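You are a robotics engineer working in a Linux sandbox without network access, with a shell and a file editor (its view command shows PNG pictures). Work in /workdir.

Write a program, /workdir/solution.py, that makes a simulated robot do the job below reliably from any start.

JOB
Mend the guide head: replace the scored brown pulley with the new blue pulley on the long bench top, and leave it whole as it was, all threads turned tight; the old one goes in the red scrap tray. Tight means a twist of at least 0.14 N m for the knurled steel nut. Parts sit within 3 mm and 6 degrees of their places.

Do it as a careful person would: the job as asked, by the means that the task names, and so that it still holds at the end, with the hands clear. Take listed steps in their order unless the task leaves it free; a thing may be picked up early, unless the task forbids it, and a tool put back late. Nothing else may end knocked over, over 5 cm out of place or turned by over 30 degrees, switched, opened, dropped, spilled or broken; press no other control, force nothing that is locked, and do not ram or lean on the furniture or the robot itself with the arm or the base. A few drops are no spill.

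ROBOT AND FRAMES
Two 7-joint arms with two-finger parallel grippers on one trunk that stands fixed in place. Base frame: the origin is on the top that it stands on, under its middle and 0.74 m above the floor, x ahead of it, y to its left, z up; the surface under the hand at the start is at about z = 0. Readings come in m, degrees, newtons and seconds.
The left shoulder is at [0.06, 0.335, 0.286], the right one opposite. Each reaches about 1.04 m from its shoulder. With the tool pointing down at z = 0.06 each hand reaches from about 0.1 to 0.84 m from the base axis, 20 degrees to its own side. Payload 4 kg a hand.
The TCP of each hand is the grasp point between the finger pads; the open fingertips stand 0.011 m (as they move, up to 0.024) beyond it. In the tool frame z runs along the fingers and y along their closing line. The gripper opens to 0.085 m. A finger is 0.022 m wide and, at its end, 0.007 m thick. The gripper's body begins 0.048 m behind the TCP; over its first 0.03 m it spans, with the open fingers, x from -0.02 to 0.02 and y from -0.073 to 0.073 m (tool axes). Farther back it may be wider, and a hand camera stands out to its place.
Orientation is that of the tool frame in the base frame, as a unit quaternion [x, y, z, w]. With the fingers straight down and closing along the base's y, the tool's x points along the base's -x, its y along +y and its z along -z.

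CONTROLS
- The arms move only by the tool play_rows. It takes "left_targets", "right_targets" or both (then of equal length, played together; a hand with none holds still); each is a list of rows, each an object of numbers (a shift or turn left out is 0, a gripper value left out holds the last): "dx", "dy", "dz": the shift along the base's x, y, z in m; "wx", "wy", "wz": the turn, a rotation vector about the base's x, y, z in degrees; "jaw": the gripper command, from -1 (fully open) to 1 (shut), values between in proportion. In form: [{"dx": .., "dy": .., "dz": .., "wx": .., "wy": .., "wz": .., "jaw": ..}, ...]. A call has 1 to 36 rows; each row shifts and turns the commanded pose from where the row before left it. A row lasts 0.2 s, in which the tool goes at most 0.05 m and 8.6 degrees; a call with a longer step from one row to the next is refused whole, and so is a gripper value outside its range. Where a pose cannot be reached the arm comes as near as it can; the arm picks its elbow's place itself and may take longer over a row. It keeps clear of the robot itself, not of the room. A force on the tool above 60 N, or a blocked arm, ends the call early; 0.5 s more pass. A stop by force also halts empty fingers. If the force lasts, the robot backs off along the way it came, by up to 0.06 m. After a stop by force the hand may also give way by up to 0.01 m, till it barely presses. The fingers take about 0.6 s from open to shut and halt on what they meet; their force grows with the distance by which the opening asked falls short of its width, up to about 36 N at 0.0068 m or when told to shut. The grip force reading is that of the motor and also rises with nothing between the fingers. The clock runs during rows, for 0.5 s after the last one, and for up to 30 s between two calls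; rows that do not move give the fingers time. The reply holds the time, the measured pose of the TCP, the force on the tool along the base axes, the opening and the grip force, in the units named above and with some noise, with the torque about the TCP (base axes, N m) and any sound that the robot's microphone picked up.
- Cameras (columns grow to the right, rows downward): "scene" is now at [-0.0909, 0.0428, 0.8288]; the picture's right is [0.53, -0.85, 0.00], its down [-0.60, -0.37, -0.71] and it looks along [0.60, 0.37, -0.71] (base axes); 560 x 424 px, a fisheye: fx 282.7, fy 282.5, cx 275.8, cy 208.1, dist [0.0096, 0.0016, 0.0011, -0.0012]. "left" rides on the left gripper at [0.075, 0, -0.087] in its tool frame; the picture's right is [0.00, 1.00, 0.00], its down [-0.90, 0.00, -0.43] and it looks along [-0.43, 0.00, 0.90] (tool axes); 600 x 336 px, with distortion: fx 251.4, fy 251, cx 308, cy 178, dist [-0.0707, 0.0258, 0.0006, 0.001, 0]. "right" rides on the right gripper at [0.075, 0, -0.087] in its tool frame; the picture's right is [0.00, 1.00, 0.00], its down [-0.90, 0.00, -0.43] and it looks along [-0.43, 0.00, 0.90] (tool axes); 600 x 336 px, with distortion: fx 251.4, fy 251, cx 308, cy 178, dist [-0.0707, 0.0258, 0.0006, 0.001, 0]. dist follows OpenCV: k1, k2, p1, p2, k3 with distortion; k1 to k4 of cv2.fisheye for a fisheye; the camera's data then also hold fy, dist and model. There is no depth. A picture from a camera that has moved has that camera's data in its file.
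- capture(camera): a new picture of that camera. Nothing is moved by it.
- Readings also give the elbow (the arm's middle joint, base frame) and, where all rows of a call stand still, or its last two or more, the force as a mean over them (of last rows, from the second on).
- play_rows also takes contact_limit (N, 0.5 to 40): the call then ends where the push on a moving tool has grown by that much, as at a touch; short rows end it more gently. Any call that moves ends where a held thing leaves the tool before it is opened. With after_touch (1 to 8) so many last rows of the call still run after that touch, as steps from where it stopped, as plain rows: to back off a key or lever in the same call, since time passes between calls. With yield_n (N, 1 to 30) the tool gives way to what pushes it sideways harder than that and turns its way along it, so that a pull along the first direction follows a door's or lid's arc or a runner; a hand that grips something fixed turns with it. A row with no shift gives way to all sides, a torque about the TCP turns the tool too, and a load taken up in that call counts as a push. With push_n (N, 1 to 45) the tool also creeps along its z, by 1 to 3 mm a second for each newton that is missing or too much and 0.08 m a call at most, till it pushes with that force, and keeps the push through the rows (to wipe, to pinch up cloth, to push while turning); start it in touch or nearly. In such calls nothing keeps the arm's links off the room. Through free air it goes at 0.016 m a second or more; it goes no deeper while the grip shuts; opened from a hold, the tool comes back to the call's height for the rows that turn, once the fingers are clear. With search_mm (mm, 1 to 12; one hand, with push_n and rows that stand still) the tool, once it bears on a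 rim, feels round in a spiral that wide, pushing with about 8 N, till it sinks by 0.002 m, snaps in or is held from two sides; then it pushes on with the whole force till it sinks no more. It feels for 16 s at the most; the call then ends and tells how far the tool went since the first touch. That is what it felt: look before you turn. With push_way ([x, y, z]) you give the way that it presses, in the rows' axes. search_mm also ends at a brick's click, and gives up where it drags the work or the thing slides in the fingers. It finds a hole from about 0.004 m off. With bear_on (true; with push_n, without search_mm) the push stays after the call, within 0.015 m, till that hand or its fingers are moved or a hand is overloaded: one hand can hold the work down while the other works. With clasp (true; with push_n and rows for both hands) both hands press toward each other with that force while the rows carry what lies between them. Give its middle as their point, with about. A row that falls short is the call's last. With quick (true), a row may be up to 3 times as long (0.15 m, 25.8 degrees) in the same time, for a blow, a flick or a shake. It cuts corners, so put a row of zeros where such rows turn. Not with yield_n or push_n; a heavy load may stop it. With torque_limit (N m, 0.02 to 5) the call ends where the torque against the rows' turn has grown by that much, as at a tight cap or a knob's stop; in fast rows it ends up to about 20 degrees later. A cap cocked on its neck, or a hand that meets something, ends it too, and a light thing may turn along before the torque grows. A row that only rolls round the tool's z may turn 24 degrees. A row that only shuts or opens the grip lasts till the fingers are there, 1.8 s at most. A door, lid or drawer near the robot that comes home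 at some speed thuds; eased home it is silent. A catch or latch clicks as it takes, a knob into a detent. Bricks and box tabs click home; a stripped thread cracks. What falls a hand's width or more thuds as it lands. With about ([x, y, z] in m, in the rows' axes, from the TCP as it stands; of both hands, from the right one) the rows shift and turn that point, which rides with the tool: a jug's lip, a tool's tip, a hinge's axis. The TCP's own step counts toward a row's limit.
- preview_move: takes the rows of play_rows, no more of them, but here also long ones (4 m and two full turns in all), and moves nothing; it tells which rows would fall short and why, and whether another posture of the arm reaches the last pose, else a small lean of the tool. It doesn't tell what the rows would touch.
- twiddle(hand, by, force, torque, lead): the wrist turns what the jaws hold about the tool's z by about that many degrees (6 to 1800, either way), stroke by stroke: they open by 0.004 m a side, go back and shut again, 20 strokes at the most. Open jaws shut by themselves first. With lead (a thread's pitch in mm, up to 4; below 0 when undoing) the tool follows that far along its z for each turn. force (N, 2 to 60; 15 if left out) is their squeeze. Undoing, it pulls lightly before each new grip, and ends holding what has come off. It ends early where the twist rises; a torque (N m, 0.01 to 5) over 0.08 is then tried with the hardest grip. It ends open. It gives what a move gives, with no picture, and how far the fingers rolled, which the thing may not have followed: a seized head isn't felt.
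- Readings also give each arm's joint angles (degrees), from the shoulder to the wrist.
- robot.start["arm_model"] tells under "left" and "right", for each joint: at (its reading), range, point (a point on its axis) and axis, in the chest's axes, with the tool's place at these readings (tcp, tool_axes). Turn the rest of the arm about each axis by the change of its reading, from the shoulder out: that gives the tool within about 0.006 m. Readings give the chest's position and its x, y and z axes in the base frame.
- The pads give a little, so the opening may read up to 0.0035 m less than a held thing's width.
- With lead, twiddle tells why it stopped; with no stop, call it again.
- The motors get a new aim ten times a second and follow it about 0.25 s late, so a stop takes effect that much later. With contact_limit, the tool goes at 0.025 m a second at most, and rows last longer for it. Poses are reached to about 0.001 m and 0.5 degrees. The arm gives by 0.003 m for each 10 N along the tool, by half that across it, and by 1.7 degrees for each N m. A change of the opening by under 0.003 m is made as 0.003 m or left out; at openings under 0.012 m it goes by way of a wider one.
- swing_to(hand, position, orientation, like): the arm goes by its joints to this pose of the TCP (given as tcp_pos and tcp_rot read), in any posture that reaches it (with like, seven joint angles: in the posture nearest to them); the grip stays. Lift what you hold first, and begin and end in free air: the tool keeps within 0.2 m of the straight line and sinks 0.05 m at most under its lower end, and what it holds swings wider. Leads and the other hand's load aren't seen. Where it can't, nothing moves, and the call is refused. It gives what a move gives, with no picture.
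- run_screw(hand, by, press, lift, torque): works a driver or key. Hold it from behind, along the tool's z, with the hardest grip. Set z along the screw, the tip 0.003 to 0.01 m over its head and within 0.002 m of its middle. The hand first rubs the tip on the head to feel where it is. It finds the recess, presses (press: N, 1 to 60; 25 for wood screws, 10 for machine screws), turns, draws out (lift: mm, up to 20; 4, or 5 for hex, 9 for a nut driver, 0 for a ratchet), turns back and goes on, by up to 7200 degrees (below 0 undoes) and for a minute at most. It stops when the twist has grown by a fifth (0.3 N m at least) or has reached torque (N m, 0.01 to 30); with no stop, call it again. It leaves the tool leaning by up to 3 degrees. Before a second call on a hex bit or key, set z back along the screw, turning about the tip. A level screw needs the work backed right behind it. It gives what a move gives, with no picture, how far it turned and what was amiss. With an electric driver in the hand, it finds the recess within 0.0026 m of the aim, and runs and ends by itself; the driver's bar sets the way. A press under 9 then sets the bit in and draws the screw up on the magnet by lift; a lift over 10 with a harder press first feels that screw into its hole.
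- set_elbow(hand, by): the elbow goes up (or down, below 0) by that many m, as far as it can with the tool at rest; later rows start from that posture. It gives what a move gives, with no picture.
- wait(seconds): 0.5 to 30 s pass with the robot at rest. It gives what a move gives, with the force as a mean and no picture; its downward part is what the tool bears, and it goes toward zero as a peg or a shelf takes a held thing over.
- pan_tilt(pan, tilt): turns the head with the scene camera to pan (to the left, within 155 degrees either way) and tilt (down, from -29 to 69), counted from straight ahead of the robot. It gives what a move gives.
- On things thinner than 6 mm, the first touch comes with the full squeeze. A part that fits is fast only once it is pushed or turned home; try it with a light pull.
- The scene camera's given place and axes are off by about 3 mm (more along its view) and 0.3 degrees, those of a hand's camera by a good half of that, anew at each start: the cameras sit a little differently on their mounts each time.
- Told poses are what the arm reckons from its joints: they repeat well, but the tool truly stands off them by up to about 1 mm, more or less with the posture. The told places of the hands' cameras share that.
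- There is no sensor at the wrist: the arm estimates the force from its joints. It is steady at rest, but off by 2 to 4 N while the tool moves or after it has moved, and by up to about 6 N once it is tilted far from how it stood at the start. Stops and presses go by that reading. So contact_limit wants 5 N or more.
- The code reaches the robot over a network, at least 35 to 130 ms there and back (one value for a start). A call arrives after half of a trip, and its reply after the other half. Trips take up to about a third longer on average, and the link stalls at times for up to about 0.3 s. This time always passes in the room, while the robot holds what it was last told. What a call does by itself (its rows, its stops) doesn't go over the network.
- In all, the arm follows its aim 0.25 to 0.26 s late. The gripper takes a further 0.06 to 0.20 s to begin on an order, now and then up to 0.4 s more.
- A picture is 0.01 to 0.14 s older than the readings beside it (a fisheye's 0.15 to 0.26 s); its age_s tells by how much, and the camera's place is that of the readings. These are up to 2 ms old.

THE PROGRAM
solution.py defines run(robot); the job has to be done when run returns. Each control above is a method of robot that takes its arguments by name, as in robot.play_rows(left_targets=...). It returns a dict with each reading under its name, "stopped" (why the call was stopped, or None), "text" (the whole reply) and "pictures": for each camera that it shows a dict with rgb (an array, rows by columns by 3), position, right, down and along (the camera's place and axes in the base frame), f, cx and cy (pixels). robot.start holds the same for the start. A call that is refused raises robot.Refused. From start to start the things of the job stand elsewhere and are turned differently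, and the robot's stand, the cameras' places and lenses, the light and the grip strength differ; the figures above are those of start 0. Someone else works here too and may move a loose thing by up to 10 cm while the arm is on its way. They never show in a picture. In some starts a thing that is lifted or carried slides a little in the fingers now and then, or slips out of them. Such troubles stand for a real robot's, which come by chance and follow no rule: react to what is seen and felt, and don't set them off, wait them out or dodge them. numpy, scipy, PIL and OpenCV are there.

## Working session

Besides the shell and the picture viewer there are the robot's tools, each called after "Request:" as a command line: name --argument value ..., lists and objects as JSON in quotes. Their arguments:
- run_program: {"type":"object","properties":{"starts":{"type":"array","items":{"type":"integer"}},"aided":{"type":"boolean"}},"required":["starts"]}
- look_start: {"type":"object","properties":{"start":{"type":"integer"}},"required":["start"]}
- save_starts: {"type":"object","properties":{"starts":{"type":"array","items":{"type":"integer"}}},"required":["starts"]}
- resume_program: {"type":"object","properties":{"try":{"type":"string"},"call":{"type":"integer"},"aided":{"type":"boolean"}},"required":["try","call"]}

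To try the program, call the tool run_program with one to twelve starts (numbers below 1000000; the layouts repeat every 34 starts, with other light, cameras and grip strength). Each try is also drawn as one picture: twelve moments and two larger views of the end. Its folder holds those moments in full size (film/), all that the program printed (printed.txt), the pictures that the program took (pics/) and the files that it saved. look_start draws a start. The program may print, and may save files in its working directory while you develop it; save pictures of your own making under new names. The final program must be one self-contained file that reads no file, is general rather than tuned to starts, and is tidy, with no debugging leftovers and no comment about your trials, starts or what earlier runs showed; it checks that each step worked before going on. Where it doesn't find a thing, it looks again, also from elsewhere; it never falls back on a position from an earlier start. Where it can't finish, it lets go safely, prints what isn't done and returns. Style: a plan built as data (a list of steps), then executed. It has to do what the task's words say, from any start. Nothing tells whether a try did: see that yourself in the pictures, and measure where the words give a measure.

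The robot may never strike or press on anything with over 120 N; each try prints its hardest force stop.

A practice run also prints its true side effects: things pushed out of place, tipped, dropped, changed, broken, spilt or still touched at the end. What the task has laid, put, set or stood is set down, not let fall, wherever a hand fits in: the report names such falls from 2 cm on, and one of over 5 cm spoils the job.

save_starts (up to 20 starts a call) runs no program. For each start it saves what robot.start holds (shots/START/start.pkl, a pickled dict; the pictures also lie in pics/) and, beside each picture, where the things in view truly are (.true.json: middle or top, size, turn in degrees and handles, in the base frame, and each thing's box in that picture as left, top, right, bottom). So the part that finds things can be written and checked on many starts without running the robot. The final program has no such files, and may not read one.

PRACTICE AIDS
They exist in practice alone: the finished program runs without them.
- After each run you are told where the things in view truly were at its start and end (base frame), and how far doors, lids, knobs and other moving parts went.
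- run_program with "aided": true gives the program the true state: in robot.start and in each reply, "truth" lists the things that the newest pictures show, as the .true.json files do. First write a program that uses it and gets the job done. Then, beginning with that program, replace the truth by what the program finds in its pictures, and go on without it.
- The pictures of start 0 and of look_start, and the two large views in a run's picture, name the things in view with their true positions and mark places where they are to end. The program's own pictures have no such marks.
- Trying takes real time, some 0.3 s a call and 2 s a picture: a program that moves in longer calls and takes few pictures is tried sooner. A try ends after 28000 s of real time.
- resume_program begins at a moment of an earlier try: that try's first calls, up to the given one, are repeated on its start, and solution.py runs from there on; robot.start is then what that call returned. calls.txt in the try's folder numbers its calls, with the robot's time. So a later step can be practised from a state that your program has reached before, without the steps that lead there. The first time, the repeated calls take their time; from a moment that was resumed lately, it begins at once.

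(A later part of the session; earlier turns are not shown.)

```bash
cd /workdir && grep -hE -B4 "sag0\.(1[4-9]|2)|tangled True" runs/026_*/log.txt | grep -vE "^GO.*False|PIC" | sed -E 's/ t[0-9.]+ n/ n/; s/ F \[.*\] Tz .* j / j /; s/([0-9]\.[0-9]{2})[0-9]+/\1/g' | cut -c1-130 | head -90
```

```text
   44 n20 [0.20, 0.11, 0.1] y15.1 l-0.2 j [3, 43, -80, 136, 58, 52, 41] el 0.59 sag0.09   
   46 n17 [0.45, 0.27, 0.09] y-255.1 l15.1 j [-45, 49, -67, 115, 47, 44, 30] el 0.56 sag0.09   
   48 n8 [0.47, 0.28, 0.10] y74.9 l30.1 j [-52, 70, -79, 101, 42, 64, 71] el 0.43 sag0.18   
--
   74 n33 [0.32, 0.13, 0.10] y-112.5 l29.5 j [71, 34, 18, 116, 20, 50, -137] el 0.63 sag0.00   
   75 n1 [0.31, 0.13, 0.10] y-104.9 l29.7 j [70, 35, 19, 114, 16, 53, -140] el 0.63 sag0.00   
   77 n18 [0.50, 0.38, 0.10] y-149.7 l29.9 j [34, 32, 40, 131, 60, -4, -94] el 0.64 sag0.02   
GO ([0.50, 0.38, 0.03] y-150 l30) True tangled True
--
   93 n17 [0.49, 0.36, 0.09] y-30.0 l-0.4 j [38, 53, 74, 107, -57, 68, -93] el 0.53 sag0.11   
   95 n19 [0.43, 0.28, 0.09] y-150.0 l30.3 j [63, 31, 49, 140, -30, -1, -22] el 0.64 sag0.02   
GO ([0.43, 0.28, 0.03] y-150 l30) True tangled True
--
   104 n10 [0.21, 0.13, 0.09] y30.1 l14.8 j [10, 22, -31, 135, -5, 31, 115] el 0.67 sag0.01   
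   106 n30 [0.49, 0.42, 0.09] y-120.1 l-0.0 j [16, 38, 43, 106, -33, 50, -17] el 0.61 sag0.03   
   108 n13 [0.42, 0.55, 0.10] y-59.9 l45.2 j [36, 72, 77, 101, -28, 57, -79] el 0.41 sag0.17   
--
   450 n33 [0.25, 0.12, 0.13] y63.9 l-22.3 j [20, 40, -66, 120, 49, 74, 2] el 0.61 sag0.06   
   451 n22 [0.19, 0.08, 0.09] y60.0 l-30.0 j [44, 47, -55, 117, 48, 76, -10] el 0.57 sag0.06   
   453 n33 [0.20, 0.12, 0.15] y63.4 l-13.4 j [14, 29, -70, 127, 40, 62, 7] el 0.65 sag0.04   
   454 n32 [0.41, 0.46, 0.13] y-255.8 l25.1 j [-82, 60, -78, 107, 38, 60, 69] el 0.50 sag0.15   
   455 n7 [0.46, 0.56, 0.10] y89.9 l30.3 j [-75, 74, -77, 78, 40, 82, 95] el 0.41 sag0.15   
   456 n0 [0.46, 0.56, 0.1] y90.0 l30.1 j [-56, 51, -22, 79, -6, 72, 132] el 0.55 sag0.01 set_elbow {'hand': 'left', 'by': np.floa
   458 n32 [0.51, 0.43, 0.09] y-59.9 l29.8 j [40, 68, 77, 89, -37, 72, -83] el 0.43 sag0.14   
   459 n0 [0.51, 0.43, 0.09] y-60.0 l29.8 j [20, 47, 28, 88, 7, 62, -121] el 0.56 sag0.01 set_elbow {'hand': 'left', 'by': np.floa
   461 n17 [0.36, 0.61, 0.10] y-120.0 l30.2 j [1, 31, 47, 138, 49, -14, -75] el 0.64 sag0.02   
GO ([0.36, 0.61, 0.03] y-120 l30) True tangled True
--
   472 n8 [0.39, 0.63, 0.10] y-135.1 l-0.0 j [-16, 38, 40, 104, -31, 50, 26] el 0.61 sag0.02   
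   474 n26 [0.28, 0.10, 0.09] y89.7 l-0.1 j [49, 21, 6, 127, -4, 32, 51] el 0.67 sag-0.00   
   476 n32 [0.45, 0.55, 0.10] y-44.8 l30.1 j [25, 67, 77, 92, -36, 71, -82] el 0.44 sag0.14   
--
   143 n28 [0.38, 0.69, 0.09] y-60.0 l0.1 j [-14, 48, 58, 97, -46, 62, -32] el 0.56 sag0.06   
   145 n20 [0.34, 0.66, 0.10] y-195.3 l-15.1 j [-21, 40, 31, 98, -8, 54, 67] el 0.60 sag0.02   
   147 n27 [0.34, 0.66, 0.10] y-14.9 l30.0 j [3, 69, 79, 90, -38, 77, -88] el 0.43 sag0.15   
--
   171 n33 [0.47, 0.61, 0.26] y88.1 l9.3 j [-15, 37, 46, 73, -30, 88, 151] el 0.62 sag0.02   
   172 n10 [0.39, 0.69, 0.1] y90.0 l15.3 j [-37, 48, 31, 80, -32, 74, 165] el 0.56 sag0.02   
   174 n33 [0.34, 0.58, 0.10] y-30.0 l30.1 j [21, 76, 92, 106, -48, 76, -69] el 0.38 sag0.23   
   175 n1 [0.34, 0.58, 0.10] y-30.1 l30.1 j [21, 76, 92, 105, -48, 77, -69] el 0.38 sag0.23   
GO ([0.34, 0.58, 0.03] y-30 l30) True tangled True
   176 n12 [0.34, 0.58, 0.33] y-30.2 l30.1 j [21, 57, 108, 86, -28, 98, -68] el 0.51 sag0.17   
--
   450 n8 [0.37, 0.57, 0.1] y-180.0 l-15.1 j [-21, 37, 17, 100, -1, 56, 36] el 0.62 sag0.00   
   452 n11 [0.41, 0.67, 0.10] y-165.0 l45.0 j [-103, 56, -61, 130, -32, -20, 90] el 0.52 sag0.10   
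   453 n0 [0.41, 0.67, 0.10] y-165.0 l44.9 j [-84, 40, -28, 130, 44, -24, 6] el 0.60 sag0.02 set_elbow {'hand': 'left', 'by': np.f
GO ([0.41, 0.66, 0.03] y-165 l45) True tangled True
--
   474 n17 [0.42, 0.59, 0.09] y-180.2 l29.8 j [-65, 31, -19, 126, -68, 14, 116] el 0.64 sag0.01   
   476 n14 [0.55, 0.52, 0.09] y-135.3 l0.0 j [4, 48, 46, 86, -38, 62, 7] el 0.56 sag0.04   
   478 n20 [0.29, 0.57, 0.1] y-45.0 l45.2 j [34, 76, 85, 118, -37, 56, -69] el 0.38 sag0.23   
--
   233 n33 [0.30, 0.46, 0.11] y73.0 l-4.9 j [14, 18, 48, 136, -20, 30, 157] el 0.68 sag0.01   
   234 n5 [0.29, 0.54, 0.09] y75.0 l0.2 j [-23, 23, 25, 128, -18, 33, 166] el 0.67 sag0.00   
   236 n32 [0.40, 0.61, 0.10] y-59.9 l44.8 j [31, 82, 91, 106, -47, 59, -56] el 0.33 sag0.25   ['the left forearm leant on somethi
--
   401 n13 [0.38, 0.35, 0.10] y-269.7 l-0.3 j [-36, 28, -42, 125, 32, 37, 60] el 0.65 sag0.02   
   403 n30 [0.34, 0.34, 0.10] y-60.0 l15.3 j [36, 27, 35, 126, -3, 40, -120] el 0.66 sag0.01   
   405 n25 [0.49, 0.53, 0.1] y-210.2 l45.0 j [-95, 75, -79, 114, 62, 31, 26] el 0.40 sag0.21   
--
   456 n24 [0.43, 0.59, 0.09] y-59.9 l-29.9 j [-47, 42, 11, 96, -39, 63, -40] el 0.59 sag0.00   
   458 n26 [0.36, 0.58, 0.09] y-180.0 l45.0 j [-110, 51, -56, 139, 10, -11, 62] el 0.55 sag0.08   
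   459 n0 [0.36, 0.58, 0.09] y-180.1 l45.0 j [-91, 38, -26, 140, 68, -28, 2] el 0.61 sag0.01 set_elbow {'hand': 'left', 'by': np.f
GO ([0.36, 0.58, 0.03] y-180 l45) True tangled True
--
   113 n24 [0.36, 0.60, 0.10] y74.9 l0.0 j [-35, 30, 11, 111, -8, 40, 156] el 0.65 sag0.00   
   115 n27 [0.41, 0.62, 0.10] y-105.0 l44.8 j [26, 52, 63, 134, -150, 13, 87] el 0.53 sag0.09   
GO ([0.41, 0.62, 0.03] y-105 l45) True tangled True
--
   182 n15 [0.23, 0.48, 0.10] y-104.9 l-14.9 j [-8, 30, 56, 132, -35, 52, 15] el 0.64 sag0.03   
   184 n7 [0.29, 0.41, 0.1] y-90.2 l-29.9 j [-10, 37, 50, 127, -46, 68, 4] el 0.61 sag0.03   
   186 n24 [0.47, 0.53, 0.09] y-30.2 l45.0 j [20, 79, 80, 70, -32, 94, -102] el 0.35 sag0.15   
--
   419 n22 [0.36, 0.56, 0.09] y-119.7 l-15.3 j [-5, 49, 62, 102, -43, 74, 23] el 0.55 sag0.07   
   421 n5 [0.35, 0.52, 0.09] y-120.3 l0.1 j [13, 40, 69, 122, -49, 52, 25] el 0.60 sag0.06   
   423 n10 [0.36, 0.54, 0.1] y-89.8 l45.2 j [50, 69, 82, 134, -65, 26, -19] el 0.43 sag0.20   
```

```bash
cd /workdir && ls src dev && wc -l src/* && cat src/a_base.py src/b_arm.py
```

```text
dev:
build.sh
cam.py
drops.py
env.py
fake.py
fallback1.py
g.png
g2.png
grid.py
lib0.py
m1.png
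m2.png
m3.png
mont.py
mounts.pkl
o1.txt
o2.txt
runlib.py
sub.py
summ.py
t_c1.py
t_cal.py
t_col.py
t_cov.py
t_d1.py
t_d2.py
t_d3.py
t_d4.py
t_d5.py
t_d6.py
t_d7.py
t_find.py
t_fp.py
t_frame.py
t_j.py
t_lay.py
t_leaf.py
t_ov.py
t_plan.py
t_roam.py
t_s0.py
t_s1.py
t_s2.py
t_tr.py
t_up.py
t_up2.py
t_up3.py

src:
a_base.py
b_arm.py
c_sight.py
c_view.py
d_hand.py
e_eyes.py
f_job.py
x_roam.py
y_drop.py
z_debug.py
  310 src/a_base.py
  256 src/b_arm.py
  248 src/c_sight.py
  208 src/c_view.py
  337 src/d_hand.py
  160 src/e_eyes.py
  268 src/f_job.py
   30 src/x_roam.py
   82 src/y_drop.py
  152 src/z_debug.py
 2051 total
"""Mend the guide head: swap its scored pulley for the new one and build it up again.

The left arm does the work and measures with its own camera; the right arm only stands
clear. Lengths are in metres and angles in degrees, in the robot's base frame.
"""
import re
from dataclasses import dataclass, field, replace
from functools import cached_property, lru_cache
from heapq import heapify, heappop, heappush
from itertools import chain, islice, product, takewhile

import cv2
import numpy as np
from scipy.optimize import least_squares
from scipy.spatial.transform import Rotation

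UP = np.array([0.0, 0.0, 1.0])
RANDOM = np.random.default_rng(0)


class Trouble(Exception):
    """A step did not come out as it should."""


# ------------------------------------------------------------------------------ geometry

def about_z(angle):
    c, s = np.cos(np.radians(angle)), np.sin(np.radians(angle))
    return np.array([[c, -s, 0.0], [s, c, 0.0], [0.0, 0.0, 1.0]])


def about_y(angle):
    c, s = np.cos(np.radians(angle)), np.sin(np.radians(angle))
    return np.array([[c, 0.0, s], [0.0, 1.0, 0.0], [-s, 0.0, c]])


def wrap(angle, period=360.0):
    return (angle + period / 2) % period - period / 2


def bearing(vector):
    return float(np.degrees(np.arctan2(vector[1], vector[0])))


def level(point, z=0.0):
    return np.array([point[0], point[1], z])


def apart(a, b):
    """The distance between two points as seen from above."""
    return float(np.hypot(a[0] - b[0], a[1] - b[1]))


def unit(vectors):
    return vectors / (np.linalg.norm(vectors, axis=-1, keepdims=True) + 1e-12)


def best_first(options, surcharge):
    """Yield the items of (cost, item) pairs, the cheapest first.

    An item's surcharge is only reckoned when its turn comes; None rules it out.
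    """
    queue = [(cost, index, False, item) for index, (cost, item) in enumerate(options)]
    heapify(queue)
    while queue:
        cost, index, charged, item = heappop(queue)
        if charged:
            yield item
        elif (extra := surcharge(item)) is not None:
            heappush(queue, (cost + extra, index, True, item))


@dataclass(frozen=True, eq=False)
class Solid:
    """A prism with rounded corners; `foot` is the middle of its underside."""
    foot: np.ndarray
    length: float
    width: float
    height: float
    axes: np.ndarray = field(default_factory=lambda: np.eye(3))
    corner: float = 0.0
    slope: float = 0.0      # how far its long sides lean in, per unit of height

    def distance(self, points):
        q = (points - self.foot) @ self.axes
        x = np.abs(q[..., 0]) - self.length / 2 + self.corner
        y = np.abs(q[..., 1]) - self.width / 2 + self.corner + self.slope * q[..., 2]
        y = y / np.hypot(1.0, self.slope)
        side = np.hypot(np.maximum(x, 0), np.maximum(y, 0)) + np.minimum(np.maximum(x, y), 0)
        side = side - self.corner
        cover = np.abs(q[..., 2] - self.height / 2) - self.height / 2
        return (np.hypot(np.maximum(side, 0), np.maximum(cover, 0))
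                + np.minimum(np.maximum(side, cover), 0))

    def outline(self, spacing):
        """Points round its underside, and the outward normals there."""
        a, b = self.length / 2 - self.corner, self.width / 2 - self.corner
        points, normals = [], []
        for quarter, (x, y) in enumerate([(a, b), (-a, b), (-a, -b), (a, -b)]):
            turn = about_z(90 * quarter)
            count = int(np.ceil(self.corner * np.pi / 2 / spacing))
            for k in range(count):
                normals.append(turn @ about_z(90 * (k + 0.5) / count)[:, 0])
                points.append([x, y, 0] + self.corner * normals[-1])
            side = 2 * (b if quarter % 2 else a)
            count = int(round(side / spacing))
            for k in range(count):
                normals.append(turn[:, 1])
                points.append([x, y, 0] + turn @ [-side * (k + 0.5) / count, self.corner, 0])
        return self.foot + np.array(points) @ self.axes.T, np.array(normals) @ self.axes.T

    def rims(self, spacing):
        """Points round its underside and round its top."""
        lower = self.outline(spacing)[0]
        return np.vstack([lower, lower + self.height * self.axes[:, 2]])

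    def moved(self, shift, axes):
        return replace(self, foot=shift + axes @ self.foot, axes=axes @ self.axes)


def disc(foot, diameter, height):
    return Solid(np.asarray(foot, float), diameter, diameter, height, corner=diameter / 2)


def distances(solids, points, within=0.05):
    """How far each point is from the nearest solid, told exactly up to `within`."""
    least = np.full(points.shape[:-1], within)
    flat = points.reshape(-1, 3)
    low, high = flat.min(axis=0, initial=9.0), flat.max(axis=0, initial=-9.0)
    for solid in solids:
        reach = np.linalg.norm([solid.length / 2, solid.width / 2, solid.height]) + within
        if np.linalg.norm(solid.foot - np.clip(solid.foot, low, high)) < reach:
            least = np.minimum(least, solid.distance(points))
    return least


# ------------------------------------------------------------------ the head and its parts

@dataclass(frozen=True, eq=False)
class Kind:
    """The shape of a part, about its own middle, and how it is fitted and held."""
    length: float
    width: float
    height: float
    colour: str
    seat: float             # height of its underside when it is fitted
    toe: float              # how far above its underside the fingertips hold it
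    upper: tuple = ()       # circles on its upper face, as (offset along it, diameter)
    lower: tuple = ()       # circles on its lower face
    collar: tuple = ()      # diameter and height of a narrower foot
    bevel: float = 0.0      # how far its rims show below its upper face
    proud: float = 0.0      # how far above its seat it rests when it is merely put on

    @property
    def reversible(self):
        return self.upper == self.lower and not self.collar

    @property
    def oblong(self):
        return self.length > self.width

    @property
    def tiers(self):
        foot, step = -UP * self.height / 2, self.collar[1] if self.collar else 0.0
        body = Solid(foot + step * UP, self.length, self.width, self.height - step,
                     corner=self.width / 2)
        return [body] + ([disc(foot, *self.collar)] if self.collar else [])

    @cached_property
    def skin(self):
        """Points on its rims and along the middle of its faces."""
        spine = product(np.arange(-11, 12) * 0.006 if self.oblong else [0], [0],
                        (-self.height / 2, self.height / 2))
        return np.vstack([tier.rims(0.004) for tier in self.tiers] + list(spine))

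    @cached_property
    def core(self):
        """Points well inside it."""
        body = self.tiers[0]
        inner = replace(body, foot=body.foot + body.height / 2 * UP, length=self.length - 0.3 * self.width,
                        width=0.7 * self.width, corner=0.35 * self.width)
        return inner.outline(min(self.length / 4, 0.015))[0]

    def extent(self, axes, direction):
        """How far it reaches from its middle in a direction."""
        return (self.skin @ (direction @ axes)).max()


AXLE_GAP = 0.066
AXLE_TOP = {-1: 0.084, 0: 0.0775, 1: 0.084}
HUB = ((0.0, 0.022), (0.0, 0.0105))
HOLES = tuple((axle * AXLE_GAP, 0.0095) for axle in AXLE_TOP)
PULLEY = Kind(0.050, 0.050, 0.018, 'blue', 0.030, 0.003, HUB, HUB, bevel=0.0008)
SCORED = replace(PULLEY, colour='brown')
SPACER = Kind(0.018, 0.018, 0.012, 'yellow', 0.048, 0.0015, ((0.0, 0.0115),), ((0.0, 0.0115),))
BRIDGE = Kind(0.164, 0.024, 0.009, 'black', 0.060, 0.0015, HOLES, HOLES)
NUT = Kind(0.0245, 0.0245, 0.018, 'steel', 0.069, 0.005, ((0.0, 0.0074),), ((0.0, 0.0074),),
           (0.015, 0.0055), proud=0.0085)
CAP = Kind(0.0185, 0.0185, 0.015, 'yellow', 0.069, 0.003, (), ((0.0, 0.009),),
           bevel=0.002, proud=0.002)
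BENCH_TOP = Solid(np.array([0.0, 0.0, -0.1]), 4.0, 4.0, 0.1)
PITCH = 0.00125
THREAD_TURNS = 6.0
TRAY_SIZE = (0.13, 0.10, 0.035)
TRAY_FLOOR = 0.004
LEAFLET_SIZE = (0.42, 0.31, 0.268)     # a wedge on its leaning face
LEAFLET_SLOPE = 0.577
WORK_DEPTH = 0.34       # from the head to the back of the bench, where the hand keeps out


@dataclass(eq=False)
class Part:
    name: str
    kind: Kind
    axle: int                   # -1 near, 0 middle, 1 far
    state: str = 'fitted'       # or 'loose', 'held', 'lost', 'scrapped'
    centre: np.ndarray = None
    axes: np.ndarray = field(default_factory=lambda: np.eye(3))

    @property
    def solids(self):
        return [tier.moved(self.centre, self.axes) for tier in self.kind.tiers]

    @property
    def tilt(self):
        return float(np.degrees(np.arccos(np.clip(self.axes[2, 2], -1, 1))))

    def gap_to(self, solids):
        points = self.centre + np.vstack([self.kind.skin, self.kind.core]) @ self.axes.T
        return distances(solids, points).min()


class Bench:
    """What is known about the things on the bench."""

    def __init__(self):
        self.centre, self.axes = None, None     # of the head; its x runs to the far end
        self.tray = None
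        self.leaflet = None
        self.parts = {part.name: part for part in [
            Part('near pulley', PULLEY, -1), Part('far pulley', PULLEY, 1),
            Part('old pulley', SCORED, 0), Part('new pulley', PULLEY, 0, 'lost'),
            Part('near spacer', SPACER, -1), Part('far spacer', SPACER, 1),
            Part('spacer', SPACER, 0), Part('bridge', BRIDGE, 0),
            Part('near nut', NUT, -1), Part('far nut', NUT, 1), Part('cap', CAP, 0)]}

    @property
    def yaw(self):
        return bearing(self.axes[:, 0])

    def on_head(self, along, across=0.0, z=0.0):
        return self.centre + self.axes @ [along, across, z]

    def seat_of(self, part):
        """Where the middle of a part belongs."""
        return self.on_head(part.axle * AXLE_GAP, z=part.kind.seat + part.kind.height / 2)

    def rest_of(self, part):
        """Where its middle comes to rest when it is merely put on."""
        return self.seat_of(part) + part.kind.proud * UP

    def seated(self, part):
        """A part as it would be when fitted."""
        return replace(part, centre=self.seat_of(part), axes=self.axes)

    def put_head(self, centre, yaw):
        self.centre, self.axes = centre, about_z(yaw)
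        for part in self.those('fitted'):
            part.centre, part.axes = self.seat_of(part), self.axes

    def those(self, *states):
        return [part for part in self.parts.values() if part.state in states]

    def frame(self):
        """The fixed parts of the head: plate, bar, clamps and axles."""
        solids = [Solid(self.centre, 0.27, 0.08, 0.008, self.axes),
                  Solid(self.centre, 0.206, 0.056, 0.024, self.axes)]
        solids += [Solid(self.on_head(end * 0.11), 0.03, 0.02, 0.039, self.axes) for end in (-1, 1)]
        return solids + [disc(self.on_head(axle * AXLE_GAP), 0.008, top)
                         for axle, top in AXLE_TOP.items()]

    def tray_walls(self):
        length, width, height = TRAY_SIZE
        walls = [wall for side in (-0.5, 0.5) for wall in (
            Solid(np.array([side * length, 0, 0]), 0.005, width, height),
            Solid(np.array([0, side * width, 0]), length, 0.005, height))]
        walls.append(Solid(np.zeros(3), length, width, TRAY_FLOOR))
        return [wall.moved(self.tray.foot, self.tray.axes) for wall in walls]

    def surroundings(self):
        """What stands about the head, loose parts aside."""
        solids = [BENCH_TOP, COLUMN, TRUNK, RIGHT_HAND] + (self.tray_walls() if self.tray else [])
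        if self.leaflet:
            side = np.sign((self.leaflet.foot - self.centre) @ self.axes[:, 1])
            beyond = Solid(self.on_head(0, side * (WORK_DEPTH + 0.5)), 4.0, 1.0, 2.0, self.axes)
            solids += [self.leaflet, beyond]
        return solids

    def fixed(self, but=None):
        if self.centre is None:
            return self.surroundings()
        return self.surroundings() + self.frame() + self.solids_of(self.those('fitted', 'scrapped'), but)

    def everything(self, but=None):
        return self.fixed(but) + self.solids_of(self.those('loose'), but)

    @staticmethod
    def solids_of(parts, but=None):
        return [solid for part in parts if but is None or part.name != but.name
                for solid in part.solids]


# ------------------------------------------------------------------------------- the arm

SHOULDER = np.array([0.06, 0.335, 0.286])
COLUMN = disc([0.06, 0.332, 0.0], 0.094, 0.36)
TRUNK = disc([0.0, 0.0, 0.0], 0.11, 0.8)
RIGHT_HAND = disc([0.25, -0.15, 0.39], 0.22, 0.6)        # where it stands clear
UPPER_ARM, FOREARM, TOOL_LENGTH = 0.4207, 0.3144, 0.3095
FULL_OPENING = 0.085
SLACK = 0.2
GIVE = 0.0003           # how far the arm yields along the tool for each newton
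LENS = np.array([0.075, 0.0, -0.087])       # the hand camera's place in the tool frame
GAZE = np.array([-0.428, 0.0, 0.904])


@dataclass(frozen=True, eq=False)
class Pose:
    """A pose of the tool: pointing down, leant about its closing line, turned by yaw.

    Yaw is not wrapped, so it also tells how far the wrist is wound.
    """
    at: np.ndarray
    yaw: float
    lean: float = 0.0

    @cached_property
    def axes(self):
        c, s = np.cos(np.radians(self.lean)), np.sin(np.radians(self.lean))
        return about_z(self.yaw) @ np.array([[-c, 0, -s], [0, 1, 0], [s, 0, -c]])

    def shifted(self, by):
        return replace(self, at=self.at + by)

    def raised(self, by):
        return self.shifted(by * UP)

    def turned(self, by, pivot):
        return Pose(pivot + about_z(by) @ (self.at - pivot), self.yaw + by, self.lean)

    @property
    def hanging(self):
        """The upright pose under the same wrist."""
        return Pose(level(self.wrist, self.at[2]), self.yaw)

    @property
    def winding(self):
        """About what the last joint reads in this pose."""
        return bearing(self.wrist - SHOULDER) - 180 - self.yaw

    @cached_property
    def wrist(self):
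        return self.at - TOOL_LENGTH * self.axes[:, 2]

    @property
    def elbow(self):
        """The highest place that the elbow can have in this pose."""
        span = np.linalg.norm(self.wrist - SHOULDER)
        way, along = (self.wrist - SHOULDER) / span, (UPPER_ARM ** 2 - FOREARM ** 2 + span ** 2) / (2 * span)
        return SHOULDER + along * way + np.sqrt(max(UPPER_ARM ** 2 - along ** 2, 0)) * unit(UP - way[2] * way)

    @property
    def strain(self):
        """What it costs that the forearm comes near the trunk."""
        return 30 * max(0.25 - np.hypot(*self.elbow[:2]), 0.25 - np.hypot(*self.wrist[:2]), 0)

    def in_reach(self, winding=150, spare=0.0):
        """Whether the arm gets here with its elbow up and its wrist far from flipping over."""
        span = self.wrist - SHOULDER
        if not (0.254 + spare < np.linalg.norm(span) < 0.71 - spare and np.hypot(*span[:2]) > 0.12
                and np.hypot(*self.wrist[:2]) > 0.125 + spare):
            return False
        x, y, z = unit((self.wrist - self.elbow) / FOREARM + SLACK * unit(level(span))) @ self.axes
        twist = wrap(bearing([x, -y]) - self.winding)
        return z > -0.4 and abs(twist) < 75 and abs(self.winding + twist) < winding


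def fingertip(opening):
    """How far the fingertips stand beyond the TCP."""
    return float(np.interp(opening, [0.025, 0.05, 0.065, 0.085], [0.024, 0.021, 0.0175, 0.011]))


@lru_cache(maxsize=None)
def hand_points(opening):
    """Points on the skin of the gripper and its cameras, in the tool frame."""
    tip, inner = fingertip(opening), opening / 2
    outer = max(inner + 0.033, 0.06)
    boxes = [((-0.011, 0.011), (inner, inner + 0.007), (tip, tip)),
             ((-0.011, 0.011), (inner, inner + 0.013), (tip - 0.036, tip - 0.012)),
             ((-0.02, 0.02), (inner + 0.01, inner + 0.033), (tip - 0.036, tip - 0.036)),
             ((-0.02, 0.02), (outer, outer), (-0.085, -0.035)),
             ((-0.02, 0.02), (0.0, outer), (-0.048, -0.048)),
             ((0.04, 0.1), (0.0, 0.022), (-0.078, -0.078)),
             ((0.1, 0.1), (0.0, 0.022), (-0.12, -0.09)),
             ((0.09, 0.09), (0.0, 0.046), (-0.175, -0.135))]
    half = [point for box in boxes for point in product(
        *(np.linspace(low, high, int(np.ceil((high - low) / 0.0125)) + 1) for low, high in box))]
    half += [(0.048 * np.cos(a), 0.048 * np.sin(a), -back)
             for a in np.radians(range(0, 181, 30)) for back in np.arange(0.078, 0.32, 0.03)]
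    return np.vstack([half, np.array(half) * [1, -1, 1]])


def between(start, goal, bulge=0.0):
    """Poses a row apart from start to goal, with the wrist on an arc round the shoulder."""
    a, b = start.wrist - SHOULDER, goal.wrist - SHOULDER

    def on_arc(t):
        pose = Pose((1 - t) * start.at + t * goal.at, (1 - t) * start.yaw + t * goal.yaw,
                    (1 - t) * start.lean + t * goal.lean)
        radius = (1 - t) * np.hypot(*a[:2]) + t * np.hypot(*b[:2]) + bulge * np.sin(np.pi * t)
        wrist = SHOULDER + radius * about_z(bearing(a) + t * wrap(bearing(b) - bearing(a)))[:, 0]
        return pose.shifted(level(wrist - pose.wrist))

    steps = np.linalg.norm(np.diff([on_arc(t).at for t in np.linspace(0, 1, 9)], axis=0), axis=1)
    count = int(np.ceil(max(1, 8 * steps.max() / 0.03,
                            np.hypot(goal.yaw - start.yaw, goal.lean - start.lean) / 8)))
    return [on_arc(t) for t in np.arange(1, count + 1) / count]


def line(start, goal, step):
    count = int(np.ceil(max(1, np.linalg.norm(goal.at - start.at) / step,
                            np.hypot(goal.yaw - start.yaw, goal.lean - start.lean) / 8)))
    return [Pose((1 - t) * start.at + t * goal.at, (1 - t) * start.yaw + t * goal.yaw,
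                 (1 - t) * start.lean + t * goal.lean) for t in np.arange(1, count + 1) / count]


def roundabout_ways(start, goal, clear):
    """Ways through poses drawn at random, grown from both ends till they meet."""
    def numbers(pose):
        return np.array([*pose.at, pose.yaw / 500, pose.lean / 500])

    def grow(tree, aim):
        way = min(tree, key=lambda way: np.linalg.norm(numbers(way[-1]) - numbers(aim)))
        steps = line(way[-1], aim, 0.016)
        taken = list(takewhile(clear, steps))
        tree.append(way + taken + taken[-1:])
        return len(taken) == len(steps)

    ends = [numbers(pose) for pose in (start, goal, start.hanging, goal.hanging)]
    low = np.min(ends, axis=0) - [0.1, 0.1, 0, 0.1, 0]
    high = np.max(ends, axis=0) + [0.1, 0.1, 0.15, 0.1, 0]
    outward, inward = trees = [[start]], [[goal]]
    for *at, yaw, lean in RANDOM.uniform(low, high, (400, 5)):
        trees = trees[::-1]
        grow(trees[0], Pose(np.array(at), 500 * yaw, 500 * lean))
        if grow(trees[1], trees[0][-1][-1]):
            yield outward[-1] + inward[-1][::-1]


class Arm:
    """Turns lists of poses into rows and keeps track of the commanded pose."""

    def __init__(self, robot, side):
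        self.robot, self.side, self.reply = robot, side, robot.start
        self.snaps = 0
        self.home = Pose(self.at, Pose(self.at, 0.0).winding - self.read('joint angles')[6])
        self.pose = self.home
        self.resume()

    def read(self, name):
        return self.reply[f'{self.side}_{name}']

    @property
    def at(self):
        return np.array(self.read('tcp_pos'))

    @property
    def opening(self):
        return self.read('width')

    @property
    def axes(self):
        return Rotation.from_quat(self.read('tcp_rot')).as_matrix()

    def resume(self):
        """Go on from the measured pose."""
        self.aim, self.aim_axes = self.at, self.axes
        yaw = self.pose.yaw + wrap(bearing(self.axes[:, 1]) - 90 - self.pose.yaw)
        self.pose = Pose(self.at, yaw, np.degrees(np.arcsin(self.axes[2, 0])))

    def rows_for(self, poses):
        rows, aim, axes = [], self.aim, self.aim_axes
        for pose in poses:
            shift = np.round(pose.at - aim, 4)
            turn = np.round(Rotation.from_matrix(pose.axes @ axes.T).as_rotvec(degrees=True), 1)
            aim, axes = aim + shift, Rotation.from_rotvec(turn, degrees=True).as_matrix() @ axes
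            rows.append(dict(zip(('dx', 'dy', 'dz', 'wx', 'wy', 'wz'), map(float, [*shift, *turn]))))
        return rows, aim, axes

    def can_follow(self, poses):
        rows = self.rows_for(poses[::-int(np.ceil(len(poses) / 36))][::-1])[0]
        try:
            reply = self.robot.preview_move(**{f'{self.side}_targets': rows})
        except self.robot.Refused:
            return False
        return 'fall short' not in reply['text']

    def play(self, poses, opening=None, **options):
        """Set the jaws, then play one row for each pose; returns why it stopped early."""
        for first in range(0, max(len(poses), 1), 32):
            batch = poses[first:first + 32]
            rows, aim, axes = self.rows_for(batch)
            if rows and np.linalg.norm([rows[0][turn] for turn in ('wx', 'wy', 'wz')]) > 8.5:
                rows[:1] = [{name: value / 4 for name, value in rows[0].items()}] * 4
            if opening is not None and first == 0:
                rows.insert(0, {'jaw': 1 - 2 * min(opening, FULL_OPENING) / FULL_OPENING})
            self.reply = self.robot.play_rows(**{f'{self.side}_targets': rows}, **options)
            self.snaps += bool(re.search(r'heard:.*(snap|click)', self.reply['text']))
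            passed = [self.pose] + batch
            self.aim, self.aim_axes, self.pose = aim, axes, passed[-1]
            if self.reply['stopped'] or 'push_n' in options:
                self.pose = min(passed, key=lambda pose: np.linalg.norm(pose.axes - self.axes))
                self.resume()
                self.aim = self.aim - GIVE * self.read('force')[2] * UP * ('push_n' in options)
                return self.reply['stopped']
        return None

    def settle(self):
        """In free air, take half of a small error into the reckoned aim, and all of a large one."""
        error = Rotation.from_matrix(self.axes @ self.aim_axes.T).as_rotvec()
        if np.linalg.norm(self.at - self.aim) > 0.008:
            return self.resume()
        share = 0.5 if np.linalg.norm(self.at - self.aim) < 0.002 and np.linalg.norm(error) < 0.02 else 1
        self.aim = self.aim + share * (self.at - self.aim)
        self.aim_axes = Rotation.from_rotvec(share * error).as_matrix() @ self.aim_axes

    @property
    def sag(self):
        return self.pose.elbow[2] - self.read('elbow')[2]

    @property
    def tangled(self):
        """Whether the shoulder or the wrist has flipped over."""
        joints = self.read('joint angles')
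        swung = joints[0] + bearing(self.pose.wrist - SHOULDER)
        return self.sag > 0.2 or abs(swung) > 130 or abs(joints[4]) > 130 or joints[5] < 0

    def raise_elbow(self):
        if self.sag > 0.08:
            self.reply = self.robot.set_elbow(hand=self.side, by=round(min(self.sag - 0.01, 0.4), 3))
            self.settle()

    def swing_home(self):
        start, side = self.robot.start, self.side
        self.reply = self.robot.swing_to(hand=side, position=start[f'{side}_tcp_pos'],
                                         orientation=start[f'{side}_tcp_rot'],
                                         like=start[f'{side}_joint angles'])
        self.pose = self.home
        self.resume()

    def move(self, goal, step=0.03, **options):
        return self.play(line(self.pose, goal, step), **options)

    def set_jaws(self, opening):
        self.play([], opening)
        return self.opening
```

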